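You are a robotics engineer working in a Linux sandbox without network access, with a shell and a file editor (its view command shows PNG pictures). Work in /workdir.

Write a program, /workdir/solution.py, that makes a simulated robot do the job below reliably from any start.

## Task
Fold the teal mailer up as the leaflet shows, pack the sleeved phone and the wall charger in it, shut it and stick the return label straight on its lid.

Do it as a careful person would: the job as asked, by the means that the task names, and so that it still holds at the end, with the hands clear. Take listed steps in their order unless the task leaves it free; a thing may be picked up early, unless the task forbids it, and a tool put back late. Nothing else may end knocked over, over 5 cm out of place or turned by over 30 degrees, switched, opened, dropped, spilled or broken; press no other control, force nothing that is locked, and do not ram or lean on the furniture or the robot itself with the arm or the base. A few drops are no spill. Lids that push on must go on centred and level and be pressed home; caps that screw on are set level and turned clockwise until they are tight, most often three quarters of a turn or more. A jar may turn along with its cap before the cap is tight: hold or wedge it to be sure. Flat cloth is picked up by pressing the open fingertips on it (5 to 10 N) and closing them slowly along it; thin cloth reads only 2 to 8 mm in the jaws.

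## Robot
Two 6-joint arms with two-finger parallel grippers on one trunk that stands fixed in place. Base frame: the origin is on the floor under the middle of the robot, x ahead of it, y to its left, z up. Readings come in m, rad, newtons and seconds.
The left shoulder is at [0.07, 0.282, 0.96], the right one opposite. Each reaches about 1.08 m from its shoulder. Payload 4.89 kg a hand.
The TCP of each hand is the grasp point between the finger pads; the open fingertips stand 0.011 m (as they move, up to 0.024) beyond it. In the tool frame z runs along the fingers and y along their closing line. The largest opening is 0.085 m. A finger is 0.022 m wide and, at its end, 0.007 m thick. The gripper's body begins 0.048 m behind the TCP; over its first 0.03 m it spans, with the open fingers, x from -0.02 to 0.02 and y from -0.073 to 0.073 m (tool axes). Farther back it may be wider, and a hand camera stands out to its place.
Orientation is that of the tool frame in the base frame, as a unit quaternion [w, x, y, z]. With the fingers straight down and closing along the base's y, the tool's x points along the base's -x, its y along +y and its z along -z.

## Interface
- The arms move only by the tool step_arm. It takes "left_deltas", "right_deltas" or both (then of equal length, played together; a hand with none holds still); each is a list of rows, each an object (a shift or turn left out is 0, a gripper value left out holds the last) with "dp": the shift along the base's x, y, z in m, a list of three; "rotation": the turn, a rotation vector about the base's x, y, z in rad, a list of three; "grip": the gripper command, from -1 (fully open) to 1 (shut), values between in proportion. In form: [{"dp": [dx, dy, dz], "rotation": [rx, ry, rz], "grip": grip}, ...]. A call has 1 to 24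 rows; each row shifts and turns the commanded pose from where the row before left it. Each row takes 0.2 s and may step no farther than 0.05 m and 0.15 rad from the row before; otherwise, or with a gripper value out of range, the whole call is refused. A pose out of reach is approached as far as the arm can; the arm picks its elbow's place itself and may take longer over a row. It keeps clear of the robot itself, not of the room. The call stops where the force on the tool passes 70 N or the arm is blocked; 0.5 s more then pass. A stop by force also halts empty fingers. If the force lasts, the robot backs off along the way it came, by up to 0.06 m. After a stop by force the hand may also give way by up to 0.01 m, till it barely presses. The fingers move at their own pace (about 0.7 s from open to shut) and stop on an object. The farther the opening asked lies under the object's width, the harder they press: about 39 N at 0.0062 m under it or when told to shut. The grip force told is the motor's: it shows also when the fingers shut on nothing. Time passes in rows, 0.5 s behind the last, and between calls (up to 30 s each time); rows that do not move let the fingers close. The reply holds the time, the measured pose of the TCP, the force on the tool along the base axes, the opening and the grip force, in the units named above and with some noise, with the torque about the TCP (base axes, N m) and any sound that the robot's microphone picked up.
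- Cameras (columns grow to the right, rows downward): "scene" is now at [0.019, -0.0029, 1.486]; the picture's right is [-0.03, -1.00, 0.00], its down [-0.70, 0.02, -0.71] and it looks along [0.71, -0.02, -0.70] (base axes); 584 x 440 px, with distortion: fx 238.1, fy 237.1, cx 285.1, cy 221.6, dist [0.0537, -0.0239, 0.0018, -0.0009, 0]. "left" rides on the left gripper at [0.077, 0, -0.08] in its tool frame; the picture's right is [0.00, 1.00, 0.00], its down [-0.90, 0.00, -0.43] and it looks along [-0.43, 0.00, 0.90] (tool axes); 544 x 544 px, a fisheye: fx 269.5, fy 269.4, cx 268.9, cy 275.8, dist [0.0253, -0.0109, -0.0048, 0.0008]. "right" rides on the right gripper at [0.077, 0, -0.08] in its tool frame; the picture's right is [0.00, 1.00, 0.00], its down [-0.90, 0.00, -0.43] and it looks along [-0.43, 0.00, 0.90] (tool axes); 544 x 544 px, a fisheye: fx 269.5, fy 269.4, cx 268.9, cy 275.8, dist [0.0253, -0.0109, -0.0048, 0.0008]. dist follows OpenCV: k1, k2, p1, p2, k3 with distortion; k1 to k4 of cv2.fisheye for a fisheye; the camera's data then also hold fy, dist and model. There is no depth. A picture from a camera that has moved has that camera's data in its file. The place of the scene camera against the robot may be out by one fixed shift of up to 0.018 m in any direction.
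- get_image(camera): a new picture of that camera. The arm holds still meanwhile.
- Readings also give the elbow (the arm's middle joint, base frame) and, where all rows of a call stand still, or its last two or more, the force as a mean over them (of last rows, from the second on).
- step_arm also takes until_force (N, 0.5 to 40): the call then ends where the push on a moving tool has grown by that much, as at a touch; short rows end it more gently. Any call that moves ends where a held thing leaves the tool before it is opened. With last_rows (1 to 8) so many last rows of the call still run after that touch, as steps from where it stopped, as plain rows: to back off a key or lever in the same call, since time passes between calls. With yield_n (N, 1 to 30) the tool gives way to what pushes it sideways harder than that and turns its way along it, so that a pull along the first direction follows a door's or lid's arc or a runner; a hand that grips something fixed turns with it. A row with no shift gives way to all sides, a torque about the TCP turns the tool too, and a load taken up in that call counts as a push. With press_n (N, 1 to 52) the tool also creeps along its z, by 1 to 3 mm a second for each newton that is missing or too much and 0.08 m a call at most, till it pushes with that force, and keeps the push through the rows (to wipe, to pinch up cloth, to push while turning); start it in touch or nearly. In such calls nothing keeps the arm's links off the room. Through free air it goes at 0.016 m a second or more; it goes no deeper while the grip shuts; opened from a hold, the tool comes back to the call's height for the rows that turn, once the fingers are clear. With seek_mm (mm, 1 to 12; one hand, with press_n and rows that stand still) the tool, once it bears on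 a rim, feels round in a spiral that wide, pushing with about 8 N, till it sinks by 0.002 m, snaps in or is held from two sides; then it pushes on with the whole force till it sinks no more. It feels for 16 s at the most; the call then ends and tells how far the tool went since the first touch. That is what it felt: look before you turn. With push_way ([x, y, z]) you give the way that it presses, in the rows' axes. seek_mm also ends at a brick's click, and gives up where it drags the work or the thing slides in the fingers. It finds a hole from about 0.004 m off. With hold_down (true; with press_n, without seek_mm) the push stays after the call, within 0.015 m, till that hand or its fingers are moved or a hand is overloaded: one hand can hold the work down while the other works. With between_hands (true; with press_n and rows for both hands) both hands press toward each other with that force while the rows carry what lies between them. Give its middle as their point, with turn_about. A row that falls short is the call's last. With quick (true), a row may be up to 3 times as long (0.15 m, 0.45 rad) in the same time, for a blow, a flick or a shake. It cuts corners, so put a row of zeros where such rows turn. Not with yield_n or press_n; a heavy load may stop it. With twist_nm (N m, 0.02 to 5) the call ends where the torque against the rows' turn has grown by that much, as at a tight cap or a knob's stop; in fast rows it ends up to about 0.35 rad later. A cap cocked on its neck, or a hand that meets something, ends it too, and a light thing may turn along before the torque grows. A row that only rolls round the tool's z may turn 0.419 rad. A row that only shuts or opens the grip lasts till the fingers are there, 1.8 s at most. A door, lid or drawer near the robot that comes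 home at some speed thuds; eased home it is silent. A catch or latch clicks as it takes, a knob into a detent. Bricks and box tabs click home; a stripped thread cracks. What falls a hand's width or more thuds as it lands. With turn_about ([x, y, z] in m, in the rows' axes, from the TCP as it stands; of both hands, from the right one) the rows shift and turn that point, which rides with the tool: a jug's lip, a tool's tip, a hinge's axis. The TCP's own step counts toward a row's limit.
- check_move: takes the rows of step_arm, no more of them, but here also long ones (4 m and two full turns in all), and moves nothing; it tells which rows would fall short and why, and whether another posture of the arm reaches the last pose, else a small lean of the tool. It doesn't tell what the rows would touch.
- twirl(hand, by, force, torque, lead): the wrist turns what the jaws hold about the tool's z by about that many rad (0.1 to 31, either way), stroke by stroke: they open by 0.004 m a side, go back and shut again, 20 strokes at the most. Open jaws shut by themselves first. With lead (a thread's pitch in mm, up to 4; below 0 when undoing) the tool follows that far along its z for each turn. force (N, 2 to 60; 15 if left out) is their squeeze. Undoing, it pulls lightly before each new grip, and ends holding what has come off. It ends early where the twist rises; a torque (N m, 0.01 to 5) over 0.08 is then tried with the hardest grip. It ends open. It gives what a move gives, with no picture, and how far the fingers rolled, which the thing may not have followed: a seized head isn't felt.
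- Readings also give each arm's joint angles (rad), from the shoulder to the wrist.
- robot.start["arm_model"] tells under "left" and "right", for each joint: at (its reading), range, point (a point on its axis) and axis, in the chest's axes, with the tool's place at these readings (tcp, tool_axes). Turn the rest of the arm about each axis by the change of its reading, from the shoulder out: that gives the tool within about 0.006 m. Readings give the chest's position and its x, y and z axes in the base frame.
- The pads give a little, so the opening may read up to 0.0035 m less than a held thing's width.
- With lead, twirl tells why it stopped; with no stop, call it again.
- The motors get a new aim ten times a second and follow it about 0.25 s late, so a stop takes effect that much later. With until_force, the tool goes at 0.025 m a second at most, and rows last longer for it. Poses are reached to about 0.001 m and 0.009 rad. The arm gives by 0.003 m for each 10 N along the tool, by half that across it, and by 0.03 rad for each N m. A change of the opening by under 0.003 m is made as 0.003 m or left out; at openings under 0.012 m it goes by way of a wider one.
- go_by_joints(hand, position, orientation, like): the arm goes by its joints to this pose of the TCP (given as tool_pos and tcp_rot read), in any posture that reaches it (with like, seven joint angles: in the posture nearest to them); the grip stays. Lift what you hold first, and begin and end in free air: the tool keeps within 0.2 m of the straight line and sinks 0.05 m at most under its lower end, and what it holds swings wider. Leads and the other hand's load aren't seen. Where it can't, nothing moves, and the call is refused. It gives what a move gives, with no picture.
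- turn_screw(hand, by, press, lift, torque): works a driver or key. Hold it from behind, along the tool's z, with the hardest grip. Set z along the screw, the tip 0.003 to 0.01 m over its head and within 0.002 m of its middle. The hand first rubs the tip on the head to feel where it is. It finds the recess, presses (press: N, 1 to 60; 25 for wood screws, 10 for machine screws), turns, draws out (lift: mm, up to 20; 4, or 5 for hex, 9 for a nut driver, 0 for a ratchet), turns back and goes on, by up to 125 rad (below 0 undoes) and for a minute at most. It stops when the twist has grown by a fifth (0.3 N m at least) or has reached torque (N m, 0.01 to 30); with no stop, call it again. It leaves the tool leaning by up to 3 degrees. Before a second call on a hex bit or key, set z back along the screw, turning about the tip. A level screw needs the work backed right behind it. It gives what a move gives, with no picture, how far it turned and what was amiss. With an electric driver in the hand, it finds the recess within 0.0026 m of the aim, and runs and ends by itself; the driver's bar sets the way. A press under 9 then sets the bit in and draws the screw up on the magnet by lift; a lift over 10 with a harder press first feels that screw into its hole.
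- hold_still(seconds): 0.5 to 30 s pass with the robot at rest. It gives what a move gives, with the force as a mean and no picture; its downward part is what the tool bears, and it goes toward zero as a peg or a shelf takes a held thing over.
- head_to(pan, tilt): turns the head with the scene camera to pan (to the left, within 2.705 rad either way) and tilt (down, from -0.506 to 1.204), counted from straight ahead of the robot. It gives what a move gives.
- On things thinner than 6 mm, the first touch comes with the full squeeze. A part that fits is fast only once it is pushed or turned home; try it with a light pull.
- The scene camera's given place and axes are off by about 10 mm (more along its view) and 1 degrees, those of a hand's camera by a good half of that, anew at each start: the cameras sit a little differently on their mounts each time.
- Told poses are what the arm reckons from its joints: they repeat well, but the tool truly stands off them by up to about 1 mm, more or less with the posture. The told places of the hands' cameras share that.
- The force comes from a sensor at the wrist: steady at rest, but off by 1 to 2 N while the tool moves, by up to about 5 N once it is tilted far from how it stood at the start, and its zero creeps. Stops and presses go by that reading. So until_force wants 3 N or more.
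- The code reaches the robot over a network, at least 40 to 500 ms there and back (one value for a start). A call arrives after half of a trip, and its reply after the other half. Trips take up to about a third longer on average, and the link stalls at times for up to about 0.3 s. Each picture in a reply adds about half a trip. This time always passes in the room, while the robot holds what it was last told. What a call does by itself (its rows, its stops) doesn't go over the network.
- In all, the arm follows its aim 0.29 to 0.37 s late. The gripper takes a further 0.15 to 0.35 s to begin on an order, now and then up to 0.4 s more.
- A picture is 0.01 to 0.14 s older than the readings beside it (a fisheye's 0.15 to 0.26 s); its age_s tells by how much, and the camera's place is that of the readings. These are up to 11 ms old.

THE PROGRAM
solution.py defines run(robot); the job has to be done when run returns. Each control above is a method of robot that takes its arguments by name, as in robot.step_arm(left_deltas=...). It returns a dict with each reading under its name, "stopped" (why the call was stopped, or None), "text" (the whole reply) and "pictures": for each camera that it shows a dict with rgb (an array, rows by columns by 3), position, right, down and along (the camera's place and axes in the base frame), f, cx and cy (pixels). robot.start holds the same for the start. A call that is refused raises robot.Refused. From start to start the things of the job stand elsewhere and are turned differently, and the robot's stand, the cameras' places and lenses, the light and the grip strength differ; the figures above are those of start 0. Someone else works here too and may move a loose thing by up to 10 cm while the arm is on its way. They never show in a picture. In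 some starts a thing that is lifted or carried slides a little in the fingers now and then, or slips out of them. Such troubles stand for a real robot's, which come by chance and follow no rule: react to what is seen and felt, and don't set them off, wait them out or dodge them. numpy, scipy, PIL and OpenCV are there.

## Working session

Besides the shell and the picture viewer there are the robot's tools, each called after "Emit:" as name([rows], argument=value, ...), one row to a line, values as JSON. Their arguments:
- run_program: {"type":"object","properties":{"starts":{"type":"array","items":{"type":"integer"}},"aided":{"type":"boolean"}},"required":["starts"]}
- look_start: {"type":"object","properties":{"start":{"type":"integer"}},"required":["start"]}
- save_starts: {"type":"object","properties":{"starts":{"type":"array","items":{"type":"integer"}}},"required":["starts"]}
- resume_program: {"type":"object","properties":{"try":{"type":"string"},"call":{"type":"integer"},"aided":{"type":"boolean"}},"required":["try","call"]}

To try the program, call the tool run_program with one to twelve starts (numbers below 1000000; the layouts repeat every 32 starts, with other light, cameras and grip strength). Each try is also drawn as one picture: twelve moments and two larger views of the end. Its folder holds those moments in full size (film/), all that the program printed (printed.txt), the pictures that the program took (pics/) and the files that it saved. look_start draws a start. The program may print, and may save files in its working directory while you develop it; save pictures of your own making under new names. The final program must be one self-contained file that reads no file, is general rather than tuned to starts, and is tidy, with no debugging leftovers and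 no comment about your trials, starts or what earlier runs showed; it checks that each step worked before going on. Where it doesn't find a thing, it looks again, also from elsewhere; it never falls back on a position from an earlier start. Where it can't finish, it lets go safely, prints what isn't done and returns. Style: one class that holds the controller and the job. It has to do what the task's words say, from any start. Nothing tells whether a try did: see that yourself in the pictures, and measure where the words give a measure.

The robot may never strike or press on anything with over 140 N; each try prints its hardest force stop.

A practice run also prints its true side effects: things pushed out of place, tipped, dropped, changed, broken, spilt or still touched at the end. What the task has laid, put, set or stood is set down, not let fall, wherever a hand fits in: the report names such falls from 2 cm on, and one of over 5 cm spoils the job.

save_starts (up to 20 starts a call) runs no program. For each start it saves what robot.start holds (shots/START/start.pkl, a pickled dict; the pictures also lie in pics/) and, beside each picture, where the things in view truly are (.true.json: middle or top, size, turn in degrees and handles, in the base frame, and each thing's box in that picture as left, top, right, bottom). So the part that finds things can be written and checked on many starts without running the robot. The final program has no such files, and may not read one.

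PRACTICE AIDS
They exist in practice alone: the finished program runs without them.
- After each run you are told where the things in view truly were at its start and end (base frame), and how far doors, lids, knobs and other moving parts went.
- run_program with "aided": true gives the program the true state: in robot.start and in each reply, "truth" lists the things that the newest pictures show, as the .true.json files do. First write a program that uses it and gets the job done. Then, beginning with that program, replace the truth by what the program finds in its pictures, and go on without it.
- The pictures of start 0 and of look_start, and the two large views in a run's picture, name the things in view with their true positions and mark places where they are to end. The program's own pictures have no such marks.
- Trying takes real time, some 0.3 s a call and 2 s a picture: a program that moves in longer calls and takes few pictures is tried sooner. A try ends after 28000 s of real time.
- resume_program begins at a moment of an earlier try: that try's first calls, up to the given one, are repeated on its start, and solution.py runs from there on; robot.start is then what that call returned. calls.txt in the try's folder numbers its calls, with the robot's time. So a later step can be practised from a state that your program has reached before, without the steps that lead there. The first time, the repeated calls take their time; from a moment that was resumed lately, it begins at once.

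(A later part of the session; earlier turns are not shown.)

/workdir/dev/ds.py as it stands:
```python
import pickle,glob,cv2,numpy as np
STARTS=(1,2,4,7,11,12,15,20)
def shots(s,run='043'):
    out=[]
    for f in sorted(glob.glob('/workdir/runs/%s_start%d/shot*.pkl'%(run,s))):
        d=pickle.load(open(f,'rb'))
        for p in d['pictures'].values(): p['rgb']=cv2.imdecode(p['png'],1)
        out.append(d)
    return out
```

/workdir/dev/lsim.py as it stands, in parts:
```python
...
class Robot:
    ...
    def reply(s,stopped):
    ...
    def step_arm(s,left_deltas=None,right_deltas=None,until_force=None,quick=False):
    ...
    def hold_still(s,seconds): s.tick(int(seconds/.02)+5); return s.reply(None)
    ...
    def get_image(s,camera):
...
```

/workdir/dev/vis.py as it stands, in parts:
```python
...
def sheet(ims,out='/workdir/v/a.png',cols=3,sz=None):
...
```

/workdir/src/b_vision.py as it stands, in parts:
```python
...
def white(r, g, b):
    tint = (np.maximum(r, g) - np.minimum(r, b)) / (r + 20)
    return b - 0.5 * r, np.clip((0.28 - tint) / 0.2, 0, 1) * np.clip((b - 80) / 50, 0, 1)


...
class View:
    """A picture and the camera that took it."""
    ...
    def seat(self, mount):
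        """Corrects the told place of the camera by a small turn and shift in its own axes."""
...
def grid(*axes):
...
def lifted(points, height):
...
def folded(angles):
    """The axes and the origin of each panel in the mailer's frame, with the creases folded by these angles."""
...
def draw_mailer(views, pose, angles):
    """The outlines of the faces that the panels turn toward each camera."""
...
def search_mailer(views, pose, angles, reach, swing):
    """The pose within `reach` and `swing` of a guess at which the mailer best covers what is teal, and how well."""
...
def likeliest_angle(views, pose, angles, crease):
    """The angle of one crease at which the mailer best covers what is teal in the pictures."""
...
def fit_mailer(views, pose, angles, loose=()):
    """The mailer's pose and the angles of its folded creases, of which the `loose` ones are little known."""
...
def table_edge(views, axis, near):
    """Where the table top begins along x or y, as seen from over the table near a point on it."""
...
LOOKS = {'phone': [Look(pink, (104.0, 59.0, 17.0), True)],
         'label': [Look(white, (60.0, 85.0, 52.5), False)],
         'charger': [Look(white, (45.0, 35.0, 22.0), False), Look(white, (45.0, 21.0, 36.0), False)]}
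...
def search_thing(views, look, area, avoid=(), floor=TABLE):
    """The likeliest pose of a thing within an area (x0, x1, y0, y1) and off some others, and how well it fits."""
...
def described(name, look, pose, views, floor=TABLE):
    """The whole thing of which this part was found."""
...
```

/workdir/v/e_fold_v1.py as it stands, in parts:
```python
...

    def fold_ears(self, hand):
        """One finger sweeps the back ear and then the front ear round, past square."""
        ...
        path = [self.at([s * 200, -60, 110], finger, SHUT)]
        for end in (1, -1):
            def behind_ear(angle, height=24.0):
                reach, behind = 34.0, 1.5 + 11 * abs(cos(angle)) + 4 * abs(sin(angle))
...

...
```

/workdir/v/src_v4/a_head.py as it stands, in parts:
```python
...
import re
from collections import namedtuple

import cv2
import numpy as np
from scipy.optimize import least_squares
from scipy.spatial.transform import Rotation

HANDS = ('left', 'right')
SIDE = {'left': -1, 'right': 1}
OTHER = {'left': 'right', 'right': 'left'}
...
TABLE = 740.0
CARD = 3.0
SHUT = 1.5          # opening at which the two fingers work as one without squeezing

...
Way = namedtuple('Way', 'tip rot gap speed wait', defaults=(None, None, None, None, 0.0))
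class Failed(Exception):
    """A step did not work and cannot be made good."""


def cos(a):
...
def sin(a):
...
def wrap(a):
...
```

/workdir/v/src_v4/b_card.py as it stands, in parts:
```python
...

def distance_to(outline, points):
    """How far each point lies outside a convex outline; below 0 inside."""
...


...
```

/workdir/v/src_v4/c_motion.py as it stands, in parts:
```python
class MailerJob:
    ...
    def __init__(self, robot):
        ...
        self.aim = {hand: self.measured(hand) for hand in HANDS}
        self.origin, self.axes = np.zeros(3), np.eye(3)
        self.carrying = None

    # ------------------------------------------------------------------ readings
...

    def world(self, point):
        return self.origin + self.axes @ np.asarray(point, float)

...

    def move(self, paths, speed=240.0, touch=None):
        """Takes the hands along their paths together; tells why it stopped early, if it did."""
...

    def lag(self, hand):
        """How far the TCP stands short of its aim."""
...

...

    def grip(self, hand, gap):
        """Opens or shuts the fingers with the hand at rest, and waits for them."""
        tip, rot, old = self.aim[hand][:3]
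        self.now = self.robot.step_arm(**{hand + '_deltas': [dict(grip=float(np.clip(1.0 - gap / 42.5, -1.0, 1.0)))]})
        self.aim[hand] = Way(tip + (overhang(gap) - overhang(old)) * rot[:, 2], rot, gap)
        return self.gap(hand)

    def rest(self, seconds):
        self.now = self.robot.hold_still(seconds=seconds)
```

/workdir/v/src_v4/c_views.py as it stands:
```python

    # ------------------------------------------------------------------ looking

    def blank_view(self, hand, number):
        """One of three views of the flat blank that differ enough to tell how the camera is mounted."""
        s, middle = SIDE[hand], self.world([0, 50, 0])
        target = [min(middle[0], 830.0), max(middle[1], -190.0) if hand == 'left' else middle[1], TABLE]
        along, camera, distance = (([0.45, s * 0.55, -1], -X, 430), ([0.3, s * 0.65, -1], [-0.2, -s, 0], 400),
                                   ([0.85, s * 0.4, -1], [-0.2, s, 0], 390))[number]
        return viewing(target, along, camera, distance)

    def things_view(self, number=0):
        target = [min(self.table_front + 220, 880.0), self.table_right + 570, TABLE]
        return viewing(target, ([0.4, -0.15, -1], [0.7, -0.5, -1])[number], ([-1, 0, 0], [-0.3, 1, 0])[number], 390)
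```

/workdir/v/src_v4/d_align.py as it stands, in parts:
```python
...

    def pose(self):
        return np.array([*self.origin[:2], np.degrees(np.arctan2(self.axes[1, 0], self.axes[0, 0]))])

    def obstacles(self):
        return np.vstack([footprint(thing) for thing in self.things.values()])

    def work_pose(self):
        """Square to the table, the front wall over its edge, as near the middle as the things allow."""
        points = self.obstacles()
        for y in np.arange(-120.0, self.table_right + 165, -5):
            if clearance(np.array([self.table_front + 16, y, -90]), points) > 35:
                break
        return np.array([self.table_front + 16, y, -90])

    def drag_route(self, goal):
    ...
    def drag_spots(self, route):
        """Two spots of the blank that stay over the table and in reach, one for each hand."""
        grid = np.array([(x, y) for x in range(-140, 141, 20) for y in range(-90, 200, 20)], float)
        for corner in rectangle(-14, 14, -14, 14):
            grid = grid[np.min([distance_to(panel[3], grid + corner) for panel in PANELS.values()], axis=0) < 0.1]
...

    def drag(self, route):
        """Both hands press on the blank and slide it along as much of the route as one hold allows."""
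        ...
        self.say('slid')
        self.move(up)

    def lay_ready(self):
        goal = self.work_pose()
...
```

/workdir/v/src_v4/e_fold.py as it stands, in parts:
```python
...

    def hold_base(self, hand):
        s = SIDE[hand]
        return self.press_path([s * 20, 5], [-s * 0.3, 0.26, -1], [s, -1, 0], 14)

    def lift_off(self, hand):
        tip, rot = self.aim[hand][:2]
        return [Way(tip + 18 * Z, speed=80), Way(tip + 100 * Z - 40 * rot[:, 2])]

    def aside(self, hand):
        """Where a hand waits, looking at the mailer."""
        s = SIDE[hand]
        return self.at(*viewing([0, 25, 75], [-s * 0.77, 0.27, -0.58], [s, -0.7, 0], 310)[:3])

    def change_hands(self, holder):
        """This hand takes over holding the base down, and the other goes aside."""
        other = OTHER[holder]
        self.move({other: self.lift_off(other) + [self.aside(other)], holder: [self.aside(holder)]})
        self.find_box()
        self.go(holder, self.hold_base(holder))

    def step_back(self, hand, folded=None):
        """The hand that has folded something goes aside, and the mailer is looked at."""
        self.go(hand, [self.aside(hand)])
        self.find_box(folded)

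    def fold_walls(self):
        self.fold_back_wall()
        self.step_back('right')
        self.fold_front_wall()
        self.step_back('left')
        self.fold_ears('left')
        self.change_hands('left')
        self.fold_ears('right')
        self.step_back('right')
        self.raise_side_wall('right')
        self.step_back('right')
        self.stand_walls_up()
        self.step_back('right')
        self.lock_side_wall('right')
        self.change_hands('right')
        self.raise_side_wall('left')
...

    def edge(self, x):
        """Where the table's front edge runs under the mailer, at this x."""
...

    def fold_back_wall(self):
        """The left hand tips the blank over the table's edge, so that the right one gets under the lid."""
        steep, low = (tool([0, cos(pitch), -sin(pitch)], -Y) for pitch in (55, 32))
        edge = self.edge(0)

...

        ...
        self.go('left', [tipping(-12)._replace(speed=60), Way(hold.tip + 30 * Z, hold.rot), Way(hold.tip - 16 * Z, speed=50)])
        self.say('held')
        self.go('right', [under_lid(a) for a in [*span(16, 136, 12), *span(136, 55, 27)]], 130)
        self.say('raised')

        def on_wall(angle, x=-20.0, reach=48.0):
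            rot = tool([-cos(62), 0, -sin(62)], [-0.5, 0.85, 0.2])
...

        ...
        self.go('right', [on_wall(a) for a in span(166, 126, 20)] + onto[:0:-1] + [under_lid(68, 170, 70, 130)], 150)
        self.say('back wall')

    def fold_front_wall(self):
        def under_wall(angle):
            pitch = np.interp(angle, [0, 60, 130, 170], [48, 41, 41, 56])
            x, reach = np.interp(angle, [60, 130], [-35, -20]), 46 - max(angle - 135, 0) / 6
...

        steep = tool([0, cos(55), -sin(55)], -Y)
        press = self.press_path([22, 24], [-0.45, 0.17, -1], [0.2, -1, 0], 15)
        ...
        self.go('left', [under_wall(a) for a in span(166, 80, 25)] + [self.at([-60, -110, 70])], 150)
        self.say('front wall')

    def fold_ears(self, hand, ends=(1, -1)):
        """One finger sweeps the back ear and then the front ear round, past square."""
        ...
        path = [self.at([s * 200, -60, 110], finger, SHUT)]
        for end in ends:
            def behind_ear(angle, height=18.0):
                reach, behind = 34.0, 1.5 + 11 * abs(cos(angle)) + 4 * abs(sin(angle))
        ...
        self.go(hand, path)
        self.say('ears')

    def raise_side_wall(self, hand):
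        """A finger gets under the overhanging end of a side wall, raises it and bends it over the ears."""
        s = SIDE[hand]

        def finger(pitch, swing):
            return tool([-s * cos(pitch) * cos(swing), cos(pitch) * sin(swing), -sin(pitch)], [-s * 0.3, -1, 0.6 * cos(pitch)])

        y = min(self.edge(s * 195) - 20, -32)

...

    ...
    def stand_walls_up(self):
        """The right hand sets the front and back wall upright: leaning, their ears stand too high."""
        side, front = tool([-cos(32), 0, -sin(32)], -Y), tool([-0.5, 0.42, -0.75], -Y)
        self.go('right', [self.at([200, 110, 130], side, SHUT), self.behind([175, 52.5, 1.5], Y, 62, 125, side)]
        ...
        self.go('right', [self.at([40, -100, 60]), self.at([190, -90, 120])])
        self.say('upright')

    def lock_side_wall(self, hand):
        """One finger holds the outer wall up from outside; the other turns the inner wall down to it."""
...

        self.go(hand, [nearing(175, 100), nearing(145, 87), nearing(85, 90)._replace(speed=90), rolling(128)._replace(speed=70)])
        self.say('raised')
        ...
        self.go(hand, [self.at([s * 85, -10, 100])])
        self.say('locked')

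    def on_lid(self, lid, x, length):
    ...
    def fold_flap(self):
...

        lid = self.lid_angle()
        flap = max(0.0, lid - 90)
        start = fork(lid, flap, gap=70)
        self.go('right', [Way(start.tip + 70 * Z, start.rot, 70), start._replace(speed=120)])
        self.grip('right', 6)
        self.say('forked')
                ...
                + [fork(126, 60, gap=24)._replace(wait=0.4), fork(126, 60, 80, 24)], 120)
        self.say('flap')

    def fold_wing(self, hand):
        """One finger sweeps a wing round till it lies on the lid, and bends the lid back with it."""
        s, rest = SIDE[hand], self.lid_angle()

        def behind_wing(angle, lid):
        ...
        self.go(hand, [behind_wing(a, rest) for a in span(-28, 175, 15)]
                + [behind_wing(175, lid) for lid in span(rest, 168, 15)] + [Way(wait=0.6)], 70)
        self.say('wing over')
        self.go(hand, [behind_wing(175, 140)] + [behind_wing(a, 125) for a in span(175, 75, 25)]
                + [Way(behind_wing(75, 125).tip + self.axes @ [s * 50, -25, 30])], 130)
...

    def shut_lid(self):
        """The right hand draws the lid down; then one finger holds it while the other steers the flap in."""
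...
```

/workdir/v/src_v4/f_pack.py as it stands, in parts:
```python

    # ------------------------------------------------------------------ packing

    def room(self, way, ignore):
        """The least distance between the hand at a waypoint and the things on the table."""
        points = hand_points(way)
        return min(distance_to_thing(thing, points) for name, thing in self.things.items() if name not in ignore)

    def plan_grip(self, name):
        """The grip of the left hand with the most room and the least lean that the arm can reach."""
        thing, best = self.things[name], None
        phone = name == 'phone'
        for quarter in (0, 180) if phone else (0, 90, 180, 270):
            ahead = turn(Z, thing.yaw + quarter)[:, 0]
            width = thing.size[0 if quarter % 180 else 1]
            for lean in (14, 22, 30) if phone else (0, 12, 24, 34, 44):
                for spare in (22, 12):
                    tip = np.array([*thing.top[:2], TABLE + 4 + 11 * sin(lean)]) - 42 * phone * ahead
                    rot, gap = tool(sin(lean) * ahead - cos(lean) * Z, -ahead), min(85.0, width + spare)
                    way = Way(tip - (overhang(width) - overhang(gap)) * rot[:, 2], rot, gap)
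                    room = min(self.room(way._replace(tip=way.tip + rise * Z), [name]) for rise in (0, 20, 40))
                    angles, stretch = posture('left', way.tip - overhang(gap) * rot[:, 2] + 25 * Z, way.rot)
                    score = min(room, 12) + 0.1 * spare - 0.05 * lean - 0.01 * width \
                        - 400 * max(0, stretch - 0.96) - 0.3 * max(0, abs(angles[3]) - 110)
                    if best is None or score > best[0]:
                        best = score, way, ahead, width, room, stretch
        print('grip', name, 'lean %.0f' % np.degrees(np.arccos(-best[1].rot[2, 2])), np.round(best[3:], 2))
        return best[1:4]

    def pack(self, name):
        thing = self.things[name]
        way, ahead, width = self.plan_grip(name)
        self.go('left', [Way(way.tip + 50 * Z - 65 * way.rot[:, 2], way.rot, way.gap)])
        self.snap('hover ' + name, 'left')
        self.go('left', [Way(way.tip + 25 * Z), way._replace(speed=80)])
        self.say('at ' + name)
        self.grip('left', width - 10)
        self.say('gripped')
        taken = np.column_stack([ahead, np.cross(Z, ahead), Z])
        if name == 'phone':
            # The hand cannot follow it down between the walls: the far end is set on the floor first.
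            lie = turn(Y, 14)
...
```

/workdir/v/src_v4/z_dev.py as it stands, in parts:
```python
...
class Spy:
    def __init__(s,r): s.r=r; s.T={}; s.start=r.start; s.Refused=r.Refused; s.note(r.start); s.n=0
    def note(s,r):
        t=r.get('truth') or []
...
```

```bash
cd /workdir; python3 - <<'E'
p='src/c_motion.py'; s=open(p).read()
s=s.replace('''        self.origin, self.axes = np.zeros(3), np.eye(3)
        self.carrying = None
''','''        self.mounts = {camera: np.zeros(6) for camera in (*HANDS, 'scene')}
        self.origin, self.axes, self.angles = np.zeros(3), np.eye(3), {}
        self.table_front = self.table_right = None
        self.things = {}
        self.holder = None          # the hand that holds the mailer down
        self.carrying = None        # what the left hand carries
        self.clicks = 0
''')
s=s.replace('''    def world(self, point):''','''    def pose(self):
        return np.array([*self.origin[:2], np.degrees(np.arctan2(self.axes[1, 0], self.axes[0, 0]))])

    def set_pose(self, pose):
        self.origin, self.axes = np.array([*pose[:2], TABLE]), turn(Z, pose[2])

    def lid_angle(self):
        """How far the lid stands above level."""
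        return 180.0 - self.angles['back'] - self.angles.get('lid', 0.0)

    def world(self, point):''')
a=s.index('    def move(self'); b=s.index('    def lag(self')
s=s[:a]+'''    def send(self, reply):
        self.now = reply
        self.clicks += 'click' in reply['text']

    def move(self, paths, speed=240.0, touch=None):
        """Takes the hands along their paths together; tells whether a touch of `touch` newtons ended it."""
        aims = {hand: self.sample(hand, paths.get(hand, ()), speed) for hand in HANDS}
        for _ in range(30):
            if not any(aims.values()):
                break
            count = min(24, max(map(len, aims.values())))
            call = dict(until_force=touch) if touch else {}
            for hand, rows in aims.items():
                if rows:
                    part = [self.aim[hand]] + (rows + rows[-1:] * count)[:count]
                    call[hand + '_deltas'] = [self.row(p, q) for p, q in zip(part, part[1:])]
                    self.aim[hand] = part[-1]
            self.send(self.robot.step_arm(**call))
            stopped, wanted = self.now['stopped'], dict(self.aim)
            if not stopped and 'out of reach' not in self.now['text']:
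                aims = {hand: rows[count:] for hand, rows in aims.items()}
                continue
            for hand in HANDS:
                if stopped or aims[hand]:
                    self.take_measured(hand)
            if stopped and touch and 'as was asked' in stopped:
                return True
            if stopped and (self.carrying or 'left the tool' not in stopped):
                raise Failed(stopped)
            # Card that gives way under the fingers is told as a lost load: go on from that row.
            row = stopped and re.search(r'row (\\d+)', self.now['text'])
            for hand, rows in aims.items():
                rows = rows[int(row[1]) - 1 if row else count:] or [wanted[hand]] * bool(stopped)
                aims[hand] = self.sample(hand, rows[:1], 100.0) + rows[1:]
        for hand in paths:
            if np.linalg.norm(self.force(hand)) < 3.0 and np.linalg.norm(self.lag(hand)) > 3.5:
                self.say('resync %s %s' % (hand, self.lag(hand)))
                self.take_measured(hand)
        return False

'''+s[b:]
a=s.index('    def grip(self')
s=s[:a]+'''    def grip(self, hand, gap):
        """Opens or shuts the fingers with the hand at rest, and waits for them."""
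        tip, rot, old = self.aim[hand][:3]
        self.send(self.robot.step_arm(**{hand + '_deltas': [dict(grip=float(np.clip(1.0 - gap / 42.5, -1.0, 1.0)))]}))
        self.aim[hand] = Way(tip + (overhang(gap) - overhang(old)) * rot[:, 2], rot, gap)
        if self.now['stopped']:
            for each in HANDS:
                self.take_measured(each)
        return self.gap(hand)

    def rest(self, seconds):
        self.send(self.robot.hold_still(seconds=seconds))

    def retreat(self):
        """Both hands let go of what they touch, and back off along their fingers and upward."""
        self.holder = self.carrying = None
        for hand in HANDS:
            self.take_measured(hand)
            if self.now[hand + '_finger_force'] > 8 and self.gap(hand) > 3:
                self.grip(hand, min(85.0, self.gap(hand) + 10))
            tip, rot = self.aim[hand][:2]
            if tip[2] < TABLE + 200:
                back = tip - 50 * rot[:, 2] + 15 * Z
                with suppress(Failed):
                    self.go(hand, [Way(back, speed=80), Way([*back[:2], TABLE + 240], speed=150)])

    def persist(self, what, step, *args, tries=3):
        """Repeats a step till it tells that it has worked."""
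        for _ in range(tries):
            self.say('--- ' + what)
            try:
                if step(*args):
                    return
            except (Failed, self.robot.Refused) as trouble:
                print(f'While trying to {what}: {trouble}')
                self.retreat()
        raise Failed(f'could not {what}')
'''
s=s.replace("self.send(","self.note(").replace("def send(","def note(")
open(p,'w').write(s)

p='src/a_head.py'; s=open(p).read()
s=s.replace("from collections import namedtuple\n","from collections import namedtuple\nfrom contextlib import suppress\n").replace("from scipy.optimize import least_squares\n","")
s=s.replace('"""A step did not work and cannot be made good."""','"""A step did not work."""')
s=s.replace("SHUT = 1.5 ","DEPTH = 435.0       # of the free part of the table, in front of the leaflet\nSHUT = 1.5 ")
open(p,'w').write(s)

open('src/c_views.py','w').write('''
    # ------------------------------------------------------------------ looking

    def look(self, *cameras):
        """New pictures, taken once the arms have come to rest."""
        self.rest(0.8)
        return [View(camera, self.robot.get_image(camera=camera)['pictures'][camera], self.mounts[camera])
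                for camera in cameras]

    def blank_view(self, hand, number):
        """One of three views of the flat blank that differ enough to tell how the camera is mounted."""
        s, middle = SIDE[hand], self.world([0, 50, 0])
        target = [min(middle[0], 830.0), max(middle[1], -190.0) if hand == 'left' else middle[1], TABLE]
        along, camera, distance = (([0.45, s * 0.55, -1], -X, 430), ([0.12, s * 0.65, -1], [-0.2, -s, 0], 400),
                                   ([0.85, s * 0.4, -1], [-0.2, s, 0], 390))[number]
        return viewing(target, along, camera, distance)

    def aside(self, hand):
        """Where a hand waits, looking at the mailer."""
        s = SIDE[hand]
        return self.at(*viewing([0, 25, 75], [-s * 0.66, 0.45, -0.6], [s, -0.7, 0], 320)[:3])

    def sight_blank(self):
        """Finds the blank roughly with the scene camera, turning the head if need be."""
        for pan in (None, -0.5, 0.4):
            if pan is not None:
                self.note(self.robot.head_to(pan=pan, tilt=0.75))
            pose, score = search_mailer(self.look('scene'), np.array([850.0, -100.0, 0.0]), {}, 450, 180)
            if score > 0.5:
                return self.set_pose(pose)
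        raise Failed('the blank is not in sight')

    def survey(self):
        """Finds the blank and the table's edges, and from the blank's outline how the hands' cameras sit."""
        def model(values):
            for view in views:
                view.seat(values[3:9] if view.camera == 'left' else values[9:])
            return draw_mailer(views, values[:3], {})

        self.sight_blank()
        views = []
        for numbers in ((0, 1), (2, 2), (1, 0)):
            self.move({hand: [self.blank_view(hand, number)] for hand, number in zip(HANDS, numbers)})
            views += self.look(*HANDS)
        pose = search_mailer(views, self.pose(), {}, 150, 180)[0]
        values, found = fit(model, [*pose, *np.zeros(12)], [20, 20, 10] + [0.5, 0.5, 0.5, 5, 5, 5] * 2, teal,
                            (20, 14, 8, 5, 3, 2))
        model(values)
        self.set_pose(values[:3])
        self.mounts.update(left=values[3:9], right=values[9:])
        self.table_front, self.table_right = (table_edge(views, axis, self.origin) + 4 for axis in (0, 1))
        self.saw('survey', found, views)
        return found > 0.72

    def find_mailer(self, expected=()):
        """Takes the mailer's pose, and the angles of the creases just folded, from the free hands' cameras."""
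        views, pose, expected = self.look(*(hand for hand in HANDS if hand != self.holder)), self.pose(), dict(expected)
        for reach in (0, 125, 250):
            angles = {**self.angles, **expected}
            if reach:
                pose = search_mailer(views, self.pose(), angles, reach, reach / 2.5)[0]
            for crease in expected:
                angles[crease] = likeliest_angle(views, pose, angles, crease)
            pose, angles, found = fit_mailer(views, pose, angles, expected)
            self.saw('mailer', found, views, pose, {crease: angles[crease] for crease in expected})
            if found > 0.5:
                break
        else:
            raise Failed('the mailer is not where or as it should be')
        # A held mailer hardly moves, and one camera tells less than two.
        change = np.array([*(pose - self.pose())[:2], wrap(pose[2] - self.pose()[2])])
        self.set_pose(pose - change / 2 * bool(self.holder and np.abs(change).max() < 3))
        self.angles.update({crease: angles[crease] for crease in expected})

    def spot(self, name, views, near=None):
        """Looks for a thing in these pictures, all over the table or near where it was; tells whether it is there."""
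        area = np.array([self.table_front + 10, self.table_front + DEPTH, self.table_right + 20, self.table_right + 770])
        if near is not None:
            area = np.clip(np.repeat(near[:2], 2) + [-125, 125, -125, 125], area[[0, 0, 2, 2]], area[[1, 1, 3, 3]])
        others = [thing for other, thing in self.things.items() if other != name]
        if self.angles:
            others.append(self.mailer_parts()[0])
        pose, found, look = max((search_thing(views, look, area, others) + (look,) for look in LOOKS[name]),
                                key=lambda result: result[1] - 0.1 * (result[2] is not LOOKS[name][0]))
        self.saw(name, found, views, pose)
        if found > 0.45:
            self.things[name] = described(name, look, pose, views)
        return found > 0.45

    def find_things(self, *names):
        """The left hand looks for things, from more and more places till it has them all."""
        target, missing = [min(self.table_front + 220, 880.0), self.table_right + 570, TABLE], names
        for shift, along, camera in ((0, [0.4, -0.15, -1], -X), (0, [0.7, -0.5, -1], [-0.3, 1, 0]),
                                     (-130 * X, [0.1, -0.2, -1], -X), (-220 * Y, [0.45, -0.5, -1], -X)):
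            self.go('left', [viewing(np.add(target, shift), along, camera, 390)])
            views = self.look('left')
            missing = [name for name in missing
                       if not (name in self.things and self.spot(name, views, self.things[name].top) or self.spot(name, views))]
            if not missing:
                return
        raise Failed(f'the {missing[0]} is not in sight')
''')

p='src/d_align.py'; s=open(p).read()
a=s.index('    def pose(self)'); b=s.index('    def obstacles')
s=s[:a]+s[b:]
s=s.replace('''        points = self.obstacles()
        for y in np.arange(-120.0, self.table_right + 165, -5):
            if clearance(np.array([self.table_front + 16, y, -90]), points) > 35:
                break
        return np.array([self.table_front + 16, y, -90])
''','''        points, elbow_room = self.obstacles(), rectangle(-240, -100, 0, 130)
        for y in np.arange(max(-120.0, self.table_right + 170), self.table_right + 165, -5):
            pose = np.array([self.table_front + 16, y, -90])
            if clearance(pose, points) > 35 and distance_to(elbow_room, (points - pose[:2]) @ flat(-90)).min() > 8:
                break
        return pose
''')
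s=s.replace('''        self.move(up)
''','''        self.move(up)
        self.set_pose(route[-1])
''')
a=s.index('    def lay_ready')
s=s[:a]+'''    def find_blank(self):
        self.move({hand: [self.blank_view(hand, 0)] for hand in HANDS})
        self.find_mailer()

    def lay_ready(self):
        """Slides the blank to where it is folded."""
        goal = self.work_pose()
        for _ in range(5):
            self.find_blank()
            error = self.pose() - goal
            if abs(error[0]) < 4 and abs(error[1]) < 12 and abs(wrap(error[2])) < 2:
                return True
            self.drag(self.drag_route(goal))
        return False
'''
s=s.replace("grid = np.array([(x, y) for x in range(-140, 141, 20) for y in range(-90, 200, 20)], float)","spots = grid(np.arange(-140, 141, 20), np.arange(-90, 200, 20))")
a=s.index('        for corner in rectangle(-14'); b=s.index('    def drag(self')
s=s[:a]+s[a:b].replace('grid','spots')+s[b:]
open(p,'w').write(s)
E
grep -n "block" src/*.py | head
```

```text
src/b_vision.py:294:        yaw += 180 * (sin(yaw) > 0)         # the end with the barcode overhangs the block toward the robot
src/g_label.py:5:        """The left hand pinches the end of the label that overhangs its block, and peels it off."""
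src/z_dev.py:35:        if l: s.things['block']=Thing(l.top+turn(Z,l.yaw)@[0,17.5,0],l.yaw,np.array([40,66,52.]))
```

```bash
cd /workdir; python3 - <<'E'
p='src/b_vision.py'; s=open(p).read()
s=s.replace("    return b - 0.5 * r, np.clip((0.28","    return np.minimum(np.minimum(r, g), b), np.clip((0.28")
s=s.replace('''overhangs the block toward the robot
''','''overhangs the block toward the robot
        size[1] += 16                       # and the block stands out behind
''')
open(p,'w').write(s)

p='src/c_views.py'; s=open(p).read()
s=s.replace('''            angles = {**self.angles, **expected}
            if reach:
                pose = search_mailer(views, self.pose(), angles, reach, reach / 2.5)[0]
            for crease in expected:
''','''            angles = {**self.angles, **expected}
            if reach:
                pose = search_mailer(views, self.pose(), angles, reach, reach / 2.5)[0]
            for crease in list(angles) if reach else expected:
''')
open(p,'w').write(s)

p='src/e_fold.py'; s=open(p).read()
a=s.index('    def hold_base('); b=s.index('    def edge(self')
s=s[:a]+'''    def hold_base(self, hand):
        s = SIDE[hand]
        return self.press_path([s * 20, 5], [-s * 0.3, 0.26, -1], [s, -1, 0], 14)

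    def hold_far(self, hand):
        """The hand comes in under the lid and holds the base beyond the reach of the front wall."""
        s = SIDE[hand]
        press = self.press_path([s * 22, 24], [-s * 0.45, 0.17, -1], [s * 0.2, -1, 0], 15)
        return [self.at([s * 150, -30, 100], gap=SHUT)._replace(rot=press[0].rot), self.at([s * 22, -20, 40])] + press[1:]

    def hold_rim(self, hand):
        """The hand presses on the outer edge of a side wall, clear of the lid."""
        s = SIDE[hand]
        rot, tip = tool([-s * 0.3, 0, -1], s * X), np.array([s * 94.0, 5, 60.0])
        return [self.at(tip + [s * 25, 0, 60], rot, SHUT), self.at(tip + 10 * Z), self.at(tip - 13 * Z, speed=50)]

    def lift_off(self, hand):
        tip, rot = self.aim[hand][:2]
        return [Way(tip + 18 * Z, speed=80), Way(tip + 100 * Z - 40 * rot[:, 2])]

    def stand_clear(self, expected=()):
        """Both hands go aside and look at the mailer."""
        self.move({hand: self.lift_off(hand) * (hand == self.holder) + [self.aside(hand)] for hand in HANDS})
        self.holder = None
        return self.find_mailer(expected or {crease: self.angles[crease] for crease in ('lid',) if crease in self.angles})

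    def step_back(self, expected):
        """The hand that has folded something goes aside and looks at what has become of it."""
        hand = OTHER[self.holder]
        self.go(hand, [self.aside(hand)])
        self.find_mailer(expected)

    def hold(self, hand, approach=None):
        """This hand takes over holding the mailer down."""
        if self.holder != hand:
            self.stand_clear()
            self.go(hand, (approach or self.hold_base)(hand))
            self.holder = hand

    def slide_to(self, x, y):
        """The holding hand slides the mailer over the table."""
        tip, shift = self.measured(self.holder).tip - 7 * Z, [x, y, TABLE] - self.origin
        self.go(self.holder, [Way(tip), Way(tip + shift + 2 * unit(shift))], 60)
        self.origin = self.origin + shift
        self.stand_clear()

'''+s[b:]

s=s.replace('''        steep, low = (tool([0, cos(pitch), -sin(pitch)], -Y) for pitch in (55, 32))
''','''        if self.angles.get('back', 0.0) < 20:
            self.holder, self.angles = self.holder and self.go(self.holder, self.lift_off(self.holder)) or None, {}
            if not self.lay_ready():
                return False
        else:
            self.stand_clear()
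        steep, low = (tool([0, cos(pitch), -sin(pitch)], -Y) for pitch in (55, 32))
''')
s=s.replace('''        if self.angles.get('back', 0.0) < 20:
            self.holder, self.angles = self.holder and self.go(self.holder, self.lift_off(self.holder)) or None, {}
            if not self.lay_ready():
                return False
        else:
            self.stand_clear()
''','''        if self.holder or self.angles:
            self.stand_clear({'back': 50.0})
        if self.angles.get('back', 0.0) < 20 and not self.lay_ready():
            return False
''')
s=s.replace('''        self.say('held')
        self.go('right', onto, 130)''','''        self.holder, self.angles['back'] = 'left', 50.0
        self.say('held')
        self.go('right', onto, 130)''')
s=s.replace('''        self.say('back wall')
''','''        self.angles.update({'left back ear': -20.0, 'right back ear': -20.0})
        self.step_back({'back': 83.0})
        return self.angles['back'] > 62
''')
a=s.index("        steep = tool([0, cos(55)"); b=s.index("        self.say('held')\n        self.go('left', [self.at([-35, -97")
s=s[:a]+'''        self.hold('right', self.hold_far)
        self.go('left', [self.at([-35, -126, 50], tool([0, cos(55), -sin(55)], -Y), SHUT), self.at([-35, -126, -26])])
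'''+s[b:]
s=s.replace('''        self.say('front wall')
''','''        self.angles.update({'left front ear': -38.0, 'right front ear': -38.0})
        self.step_back({'front': 88.0})
        return self.angles['front'] > 62
''')
s=s.replace("    def fold_front_wall(self):\n",'''    def fold_front_wall(self):
        """A finger of the left hand gets under the overhanging front wall and bends it over."""
''')
s=s.replace("def fold_ears(self, hand, ends=(1, -1)):","def fold_ears(self, hand):").replace("        for end in ends:\n","        for end in (1, -1):\n")
s=s.replace('''        s = SIDE[hand]
        finger = tool([-s * cos(35)''','''        self.hold(OTHER[hand])
        s = SIDE[hand]
        finger = tool([-s * cos(35)''')
s=s.replace('''        self.say('ears')
''','''        ears = hand + ' front ear', hand + ' back ear'
        self.step_back({'front': 82.0, 'back': 77.0, ears[0]: 90.0, ears[1]: 86.0})
        return all(self.angles[ear] > 58 for ear in ears)
''')
s=s.replace('''bends it over the ears."""
        s = SIDE[hand]
''','''bends it over the ears."""
        s = SIDE[hand]
        self.hold(OTHER[hand])
        if not -24 < self.edge(s * 195) < 10:
            self.slide_to(self.origin[0] + self.edge(s * 195) + 14, self.origin[1])
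            self.hold(OTHER[hand])
''')
s=s.replace('''        self.say('raised')

    def stand_walls_up''','''        self.step_back({hand + ' outer': 50.0, hand + ' top': 60.0, hand + ' inner': 15.0})
        return self.angles[hand + ' outer'] > 28

    def stand_walls_up''')
s=s.replace('''        side, front = tool(''','''        self.hold('left')
        side, front = tool(''')
s=s.replace('''        self.say('upright')
''','''        self.step_back({'front': 89.0, 'back': 84.0})
        return self.angles['front'] > 81 and self.angles['back'] > 76
''')
s=s.replace('''        self.go(hand, [nearing(175, 100)''','''        self.hold(OTHER[hand])
        self.go(hand, [nearing(175, 100)''')
s=s.replace('''        self.say('locked')
''','''        self.angles.update({'front': 90.0, 'back': 89.0, hand + ' front ear': 90.0, hand + ' back ear': 90.0,
                            hand + ' top': 92.0, hand + ' inner': 87.0})
        self.step_back({hand + ' outer': 90.0})
        return self.clicks > clicks and self.angles[hand + ' outer'] > 78
''')
s=s.replace("def lock_side_wall(self, hand):","def lock_side_wall(self, hand, clicks):")

a=s.index("        lid = self.lid_angle()\n        flap = max(0.0"); b=s.index("        self.grip('right', 6)")
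s=s[:a]+'''        self.hold('left')
        lid, found = self.lid_angle(), self.angles.get('flap', 0.0)
        flap = max(found, lid - 100)
        start = fork(lid, found, gap=70)._replace(rot=fork(lid, flap).rot)
        self.go('right', [start._replace(tip=start.tip - 70 * start.rot[:, 2]), start._replace(speed=120)])
'''+s[b:]
s=s.replace('''        self.say('flap')
''','''        self.step_back({'lid': -26.0, 'flap': 42.0})
        return self.angles['flap'] > 20
''')
s=s.replace('''    def fold_wing(self, hand):
        """One finger sweeps a wing round till it lies on the lid, and bends the lid back with it."""
        s, rest = SIDE[hand], self.lid_angle()
''','''    def fold_wing(self, hand, bend):
        """One finger sweeps a wing round till it lies on the lid, and bends the lid back to `bend` with it."""
        self.hold(OTHER[hand])
        s, rest = SIDE[hand], self.lid_angle()
        bend = max(bend, rest + 18)
        free = 35 + 0.55 * bend
''')
s=s.replace("span(rest, 168, 15)","span(rest, bend, 15)")
a=s.index("        self.go(hand, [behind_wing(175, 140)]"); b=s.index("    def shut_lid(")
s=s[:a]+'''        self.go(hand, [behind_wing(175, (bend + 2 * free) / 3)] + [behind_wing(a, free) for a in span(175, 75, 25)]
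                + [Way(behind_wing(75, free).tip + self.axes @ [s * 50, -25, 30])], 130)
        self.step_back({'lid': 86.0 - free, hand + ' wing': 97.0})
        return self.angles[hand + ' wing'] > 80

    def draw_in(self):
        """The left hand slides the mailer wholly onto the table, and well into its own reach."""
        x, points = self.table_front + 68, self.obstacles()
        y = np.clip(420 - np.sqrt(880.0 ** 2 - (x - 60) ** 2), self.origin[1], self.origin[1] + 90)
        while y > self.origin[1] and distance_to(rectangle(x - 55, x + 110, y - 90, y + 90), points).min() < 50:
            y -= 5
        self.hold('left')
        self.slide_to(x, y)
        return self.origin[0] > self.table_front + 52

    def fold(self):
        """Folds the mailer in the order of the leaflet."""
        self.persist('fold the back wall up', self.fold_back_wall)
        self.persist('fold the front wall up', self.fold_front_wall)
        for hand in HANDS:
            self.persist(f'fold the {hand} ears in', self.fold_ears, hand)
        for hand in reversed(HANDS):
            self.persist(f'raise the {hand} wall', self.raise_side_wall, hand)
            if hand == 'right':
                self.persist('stand the walls upright', self.stand_walls_up)
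            self.persist(f'lock the {hand} wall', self.lock_side_wall, hand, self.clicks)
        self.persist('fold the left wing', self.fold_wing, 'left', 112)
        self.persist('fold the tuck flap', self.fold_flap)
        self.persist('fold the right wing', self.fold_wing, 'right', 145)
        self.persist('draw the mailer onto the table', self.draw_in)
'''
open(p,'w').write(s)

open('src/f_pack.py','w').write('''
    # ------------------------------------------------------------------ packing

    def mailer_parts(self):
        """The tray and, while it is open, the lid, as things in the way."""
        parts = [([0, 0, 62], [180, 110, 62])] + [([0, 85, 200], [162, 90, 200])] * int(self.lid_angle() > 30)
        return [Thing(self.world(top), self.pose()[2], np.array(size, float)) for top, size in parts]

    def others(self, name):
        return [thing for other, thing in self.things.items() if other != name] + self.mailer_parts()

    def margin(self, ways, name):
        """How much room the left hand has at these waypoints, or how much reach is left if that is less."""
        points = np.array([hand_points(way) for way in ways])
        x, _, z = points.reshape(-1, 3).T
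        room = min(*(distance_to_thing(thing, points.reshape(-1, 3)) for thing in self.others(name)),
                   points[:, 12:, 2].min() - TABLE, (self.table_front + DEPTH + 0.3 * (z - TABLE) - x).min())
        angles, stretch = zip(*(posture('left', way.tip - overhang(way.gap) * way.rot[:, 2], way.rot) for way in ways))
        return min(room - 5, 600 * (0.985 - max(stretch)), 150 - np.abs(angles)[:, 3].max())

    def plan_grip(self, name, thing):
        """The grip across a thing with the most room and the least lean: its margin, its waypoint and its heading."""
        plans, width, phone = [], thing.size[1], name == 'phone'
        for heading in (thing.yaw, thing.yaw + 180):
            ahead = turn(Z, heading)[:, 0]
            for lean, spare in grid((14, 22, 30) if phone else (0, 12, 24, 32), (24, 14)):
                tip = np.array([*thing.top[:2], TABLE + 4 + 11 * sin(lean)]) - 42 * phone * ahead
                rot, gap = tool(sin(lean) * ahead - cos(lean) * Z, -ahead), width + spare
                way = Way(tip - (overhang(width) - overhang(gap)) * rot[:, 2], rot, gap)
                margin = self.margin([way._replace(tip=way.tip + rise * Z) for rise in (0, 20, 40)], name)
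                roll = posture('left', way.tip, rot)[0][3]
                plans.append((min(margin, 8) + 0.15 * spare - 0.05 * lean - 0.01 * abs(roll), margin, way, heading))
        return max(plans, key=lambda plan: plan[0])[1:]

    def plan_slide(self, name):
        """The shortest slide by a fingertip that brings a thing to where it can be gripped, if there is one."""
        thing, others = self.things[name], self.others(name)

        def room(shift):
            return min(distance_to_thing(other, lifted(footprint(thing) + shift[:2], TABLE)) for other in others)

        shifts = grid(np.arange(-200, 61, 20), np.arange(-140, 141, 20), [0])
        for shift in shifts[np.argsort(np.linalg.norm(shifts, axis=1))][1:]:
            x, y, _ = thing.top + shift - [self.table_front, self.table_right, 0]
            if not (70 < x < DEPTH - 60 and 150 < y < 680) \\
                    or min(room(t * shift) for t in span(0, 1, 0.15)) < min(10, room(0 * shift) - 1) \\
                    or self.plan_grip(name, thing._replace(top=thing.top + shift))[0] < 12:
                continue
            for lean, heading, roll in grid((15, 30, 42, 52), (0, -35, 35), (0, 50, -50, 90, -90, 130, -130)):
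                rot = turn(Z, heading) @ turn(Y, -lean) @ turn(Z, roll) @ tool(-Z, -X)
                tip = thing.top + (11 * abs(rot[2, 0]) + 7.3 * abs(rot[2, 1])) * Z
                if self.margin([Way(tip + t * shift, rot, SHUT) for t in (0, 0.3, 0.6, 1)], name) > 4:
                    return Way(tip, rot, SHUT), shift
        return None

    def slide(self, name, way, shift):
        self.go('left', [way._replace(tip=way.tip + 70 * Z - 30 * way.rot[:, 2]), Way(way.tip + 15 * Z)])
        if self.go('left', [Way(way.tip - 6 * Z)], touch=4):
            tip = self.measured('left').tip - 4 * Z
            self.say('on it')
            self.go('left', [Way(tip), Way(tip + shift)], 60)
            self.say('slid')
            self.things[name] = self.things[name]._replace(top=self.things[name].top + shift)
        self.go('left', self.lift_off('left'))

    def approach(self, name):
        """Brings the left hand over a thing, following it if it has been moved; gives the grip and its heading."""
        self.find_things(*self.things)
        slides = 0
        for _ in range(8):
            thing = self.things[name]
            margin, way, heading = self.plan_grip(name, thing)
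            self.say('grip %s margin %.0f lean %.0f gap %.0f' % (name, margin, np.degrees(np.arccos(-way.rot[2, 2])), way.gap))
            slide = margin < 0 and slides < 3 and self.plan_slide(name)
            if slide:
                slides += 1
                self.slide(name, *slide)
                self.find_things(name)
                continue
            self.go('left', [way._replace(tip=way.tip + 55 * Z - 65 * way.rot[:, 2])])
            if not self.spot(name, self.look('left'), thing.top):
                self.find_things(name)
                if not same_place(thing, self.things[name]):
                    continue
                self.go('left', [way._replace(tip=way.tip + 55 * Z - 65 * way.rot[:, 2])])
            if same_place(thing, self.things[name]):
                return self.plan_grip(name, self.things[name])[1:]
        raise Failed(f'the {name} does not keep its place')

    def carry(self, path, speed):
        """Moves the left hand, and makes sure that it still holds what it has picked up."""
        self.go('left', path, speed)
        if self.gap('left') < self.things[self.carrying].size[1] - 7:
            raise Failed(f'the {self.carrying} has slipped out of the fingers')

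    def is_packed(self, name):
        """Looks whether a thing lies in the tray."""
        floor = TABLE + CARD + (name == 'charger') * LOOKS['phone'][0].size[2]
        x, y, _ = self.origin
        views = self.stand_clear()
        for again in (False, True):
            if again:
                self.go('left', [self.at(*viewing([0, 0, 20], [0.1, 0.25, -1], -Y, 330)[:3])])
                views = self.look('left')
            pose, found = max((search_thing(views, look, (x - 30, x + 31, y - 50, y + 51), floor=floor) for look in LOOKS[name]),
                              key=lambda result: result[1])
            self.saw(name, found, views, pose)
            if found > 0.4:
                del self.things[name]
                return True
        return False

    def pack(self, name):
        """The left hand lays the phone on the floor of the tray, or the charger on the phone."""
        if name in self.handled and self.is_packed(name):
            return True
        way, heading = self.approach(name)
        thing = self.things[name]
        width = thing.size[1]
        self.go('left', [way._replace(tip=way.tip + 45 * Z), Way(way.tip + (thing.size[2] + 6) * Z)], 150)
        if self.go('left', [way], touch=6):
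            raise Failed(f'something is in the way of the fingers at the {name}')
        self.say('at ' + name)
        if abs(self.grip('left', width - 10) - width) > 6:
            raise Failed(f'the fingers did not get hold of the {name}')
        self.say('gripped')
        self.carrying = name
        self.handled.add(name)
        grasp, foot = self.aim['left'].tip, np.array([*thing.top[:2], TABLE])
        self.carry([Way(grasp + 20 * Z, speed=80), Way(grasp + 85 * Z - 15 * way.rot[:, 2])], 200)
        self.say('lifted')
        x, y, _ = self.local(self.aim['left'].tip)
        if name == 'phone':
            # The hand cannot follow it down between the walls: the far end is set on the floor first.
            lie = turn(Y, 14)
            place = np.array([62.0, 1.0, CARD]) - lie @ [63, 0, 0]
        else:
            lie, place = turn(Z, 90), np.array([0.0, 4.0, CARD + LOOKS['phone'][0].size[2]])
        change = self.axes @ lie @ turn(Z, -heading)
        self.carry([self.at([min(x, -225), y, 100]), self.at([-225, 25, 110]),
                    self.at([-200, -15, 118])._replace(rot=change @ way.rot)], 200)
        self.say('beside')
        self.find_mailer(cameras=['right'])
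        tip = self.world(place) + change @ (grasp - foot)
        self.carry([Way(tip + self.axes @ [0, -22, 85]), Way(tip + self.axes @ [0, -6, 55]), Way(tip + 36 * Z)], 200)
        self.say('over the floor')
        self.go('left', [Way(tip - 3 * Z)], touch=4)
        self.say('down')
        if self.aim['left'].tip[2] > tip[2] + 14:
            self.go('left', [Way(tip + 45 * Z)], 80)
            self.go('left', [Way(tip + self.axes @ [-10, 0, 40]), Way(tip + self.axes @ [-10, 0, -3])], touch=4)
        self.carrying, tip = None, self.aim['left'].tip
        self.grip('left', width + 5)
        self.say('let go')
        self.go('left', [Way(tip + 25 * Z, speed=80), Way(tip + self.axes @ [0, -10, 55]), Way(tip + self.axes @ [0, -30, 100]),
                         Way(tip + self.axes @ [-60, -35, 150])])
        return self.is_packed(name)

    # ------------------------------------------------------------------ shutting the lid

    def lower_lid(self):
        """A finger of the right hand gets behind the lid and creases it forward."""
        def on_back(lid, length=76.0, off=0.0):
            pitch, normal = np.interp(lid, [60, 120], [50, 30]), np.array([0, sin(lid), cos(lid)])
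            point = self.on_lid(lid, 48, length) + (CARD / 2 + off) * normal
            return self.touching(point, normal, tool([-cos(pitch), 0, -sin(pitch)], -Y), gap=SHUT)

        self.hold('left', self.hold_rim)
        lid = self.lid_angle()
        start = on_back(lid, off=28)
        self.go('right', [start._replace(tip=start.tip + self.axes @ [130, -30, 70]), Way(start.tip + self.axes @ [70, 0, 20]), start])
        self.say('behind')
        self.go('right', [on_back(a) for a in span(lid + 5, 22, 10)] + [Way(wait=1.5)], 90)
        self.say('lid down')
        self.go('right', [on_back(a) for a in span(22, 72, 20)] + [Way(on_back(72).tip + self.axes @ [90, 10, 50])], 150)
        self.angles['flap'] = min(self.angles['flap'], 60.0)
        self.step_back({'lid': 34.0})
        return self.lid_angle() < 70

    def shut_lid(self):
        """One finger of the right hand holds the lid down while the other steers the flap in; then it is pressed home."""
        def jaws(rear, front):
            across = rear - front
            return self.at((rear + front) / 2, tool([0, across[2], -across[1]], X), np.linalg.norm(across))

        def lid_spot(lid):
            return self.on_lid(lid, 0, 76) + CARD / 2 * np.array([0, sin(lid), cos(lid)])

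        def astride(lid, flap):
            way = lid - flap
            return jaws(lid_spot(lid), self.on_lid(lid, 0, 101) + 35 * np.array([0, -cos(way), sin(way)])
                        + CARD / 2 * np.array([0, sin(way), cos(way)]))

        def pressing(lid):
            return jaws(lid_spot(lid), lid_spot(lid) + [0, -54, -12])

        self.hold('left', self.hold_rim)
        above = astride(50, 57)
        self.go('right', [Way(above.tip + 50 * Z + 25 * self.axes[:, 1], self.axes @ tool(-Z, X), above.gap),
                          Way(above.tip + 25 * Z + 20 * self.axes[:, 1]), astride(44, 66)._replace(speed=70)])
        self.say('astride')
        self.go('right', [astride(a, f) for a, f in ((42, 80), (40, 95), (37, 108), (33, 120), (27, 120), (22, 118))], 40)
        self.say('entered')
        self.go('right', [jaws(lid_spot(21), lid_spot(21) + [0, -38, -18]), pressing(20)]
                + [pressing(a) for a in span(20, -6, 4)] + [Way(wait=2.0)], 40)
        self.say('shut')
        self.go('right', [Way(self.aim['right'].tip + 25 * Z, speed=50), Way(self.aim['right'].tip + 80 * Z)])
        self.angles['flap'] = 80.0
        self.stand_clear({'lid': 90.0})
        return self.lid_angle() < 7
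''')
p='src/c_views.py'; s=open(p).read()
s=s.replace('''    def find_mailer(self, expected=()):''','''    def find_mailer(self, expected=(), cameras=HANDS):''')
s=s.replace('''        views, pose, expected = self.look(*(hand for hand in HANDS if hand != self.holder)), self.pose(), dict(expected)
''','''        views, pose, expected = self.look(*(hand for hand in cameras if hand != self.holder)), self.pose(), dict(expected)
''')
s=s.replace('''        # A held mailer hardly moves, and one camera tells less than two.''','''        # One camera tells less than two, so a small change that it shows is taken by half.''')
s=s.replace("bool(self.holder and np.abs(change).max() < 3)","(len(views) == 1 and np.abs(change).max() < 3)")
s=s.replace('''for crease in expected})

    def spot''','''for crease in expected})
        return views

    def spot''')
s=s.replace('''        others = [thing for other, thing in self.things.items() if other != name]
        if self.angles:
            others.append(self.mailer_parts()[0])
''','''        others = self.others(name)
''')
open(p,'w').write(s)
p='src/f_pack.py'; s=open(p).read()
s=s.replace("if other != name] + self.mailer_parts()","if other != name] + (self.mailer_parts() if self.angles else [])")
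open(p,'w').write(s)
p='src/c_motion.py'; s=open(p).read()
s=s.replace("        self.things = {}\n","        self.things = {}            # those that lie on the table\n        self.handled = set()        # those that have been picked up\n")
open(p,'w').write(s)
p='src/b_card.py'; s=open(p).read()
s=s.replace('''def distance_to(outline''','''def same_place(one, other):
    return np.linalg.norm(one.top - other.top) < 9 and abs(sin(one.yaw - other.yaw)) < 0.12


def distance_to(outline''')
open(p,'w').write(s)
E
python3 dev/v4.py | grep -E "things0|things2" | cut -c1-130
```

```text
 1 things0 | phone [-0.2  0.9] -0.2 q0.94 | label [ 1.2 -0.9] -0.4 q1.00 | charger [-1.3 -1.6] 0.8 q1.00 0.1s
 1 things2 | label [ 0.7 -0.8] -0.5 q1.00 | charger [-1.  -1.4] 1.0 q1.00 0.0s
 2 things0 | phone [-1.4  2.7] -0.9 q0.97 | label [2.2 2.2] -0.6 q1.00 | charger [ 1.6 -0.3] -1.6 q1.00 0.1s
 2 things2 | label [0.9 1.7] -0.7 q1.00 | charger [-0.6 -0.6] 0.4 q1.00 0.0s
 4 things0 | phone [ 0.1 -0.5] 0.5 q0.85 | label [ 1.  -1.9] 0.5 q1.00 | charger [ 2.8 -0.2] 1.5 q1.00 0.1s
 4 things2 | label [ 1.2 -1.8] 0.4 q1.00 | charger [ 2.7 -0. ] -1.0 q1.00 0.0s
 7 things0 | phone [-0.1 -2.5] 0.4 q0.99 | label [-0.8  0.9] 0.1 q1.00 | charger [-0.1 -0.6] 1.3 q0.90 0.1s
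 7 things2 | label [ 325.9 -165.2] -77.0 q1.00 | charger [-0.3 -1. ] 1.5 q0.85 0.0s
11 things0 | phone [0.3 0.4] 1.0 q0.97 | label [ 0.8 -0.7] 0.7 q1.00 | charger [-0.8 -2.4] -0.2 q0.97 0.1s
11 things2 | label [ 0.7 -0.2] 0.0 q1.00 | charger [-1.  -1.9] 1.7 q1.00 0.0s
12 things0 | phone [-0.2 -0.5] 0.4 q0.98 | label [-0.5 -0.6] 0.1 q1.00 | charger [-1.5 -0.4] 0.4 q1.00 0.1s
12 things2 | label [-0.1 -0.5] -0.0 q1.00 | charger [-1.2 -0.7] -1.4 q1.00 0.0s
15 things0 | phone [-0.7  0.1] 1.0 q0.88 | label [-0.4 -0.7] 0.3 q1.00 | charger [-2.5 -0.1] 0.9 q1.00 0.1s
15 things2 | label [ 0.3 -0.9] 0.4 q1.00 | charger [-3.1 -1.1] 1.6 q1.00 0.0s
20 things0 | phone [ 1.4 -1.6] 0.5 q0.92 | label [ 1.9 -1.4] 0.4 q1.00 | charger [-2.6 -2.9] 0.4 q1.00 0.1s
20 things2 | label [ 1.7 -1. ] 0.3 q1.00 | charger [-2.1 -2.8] 0.5 q1.00 0.0s
```

```bash
cd /workdir; python3 - <<'E'
exec(open('/workdir/dev/vis.py').read())
ims=[]
for s,tags in ((7,('hover phone','held label','hover label')),(1,('hover charger','held label','held charger'))):
    S=shots(s)
    for t in tags:
        d=[d for d in S if d['tag']==t][0]
        ims.append(d['pictures']['left']['rgb'][:420,40:520] if not(t=='held label' and s==1) else d['pictures']['right']['rgb'][:420,40:520])
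sheet(ims,cols=3)
E
```

```text
(no output)
```

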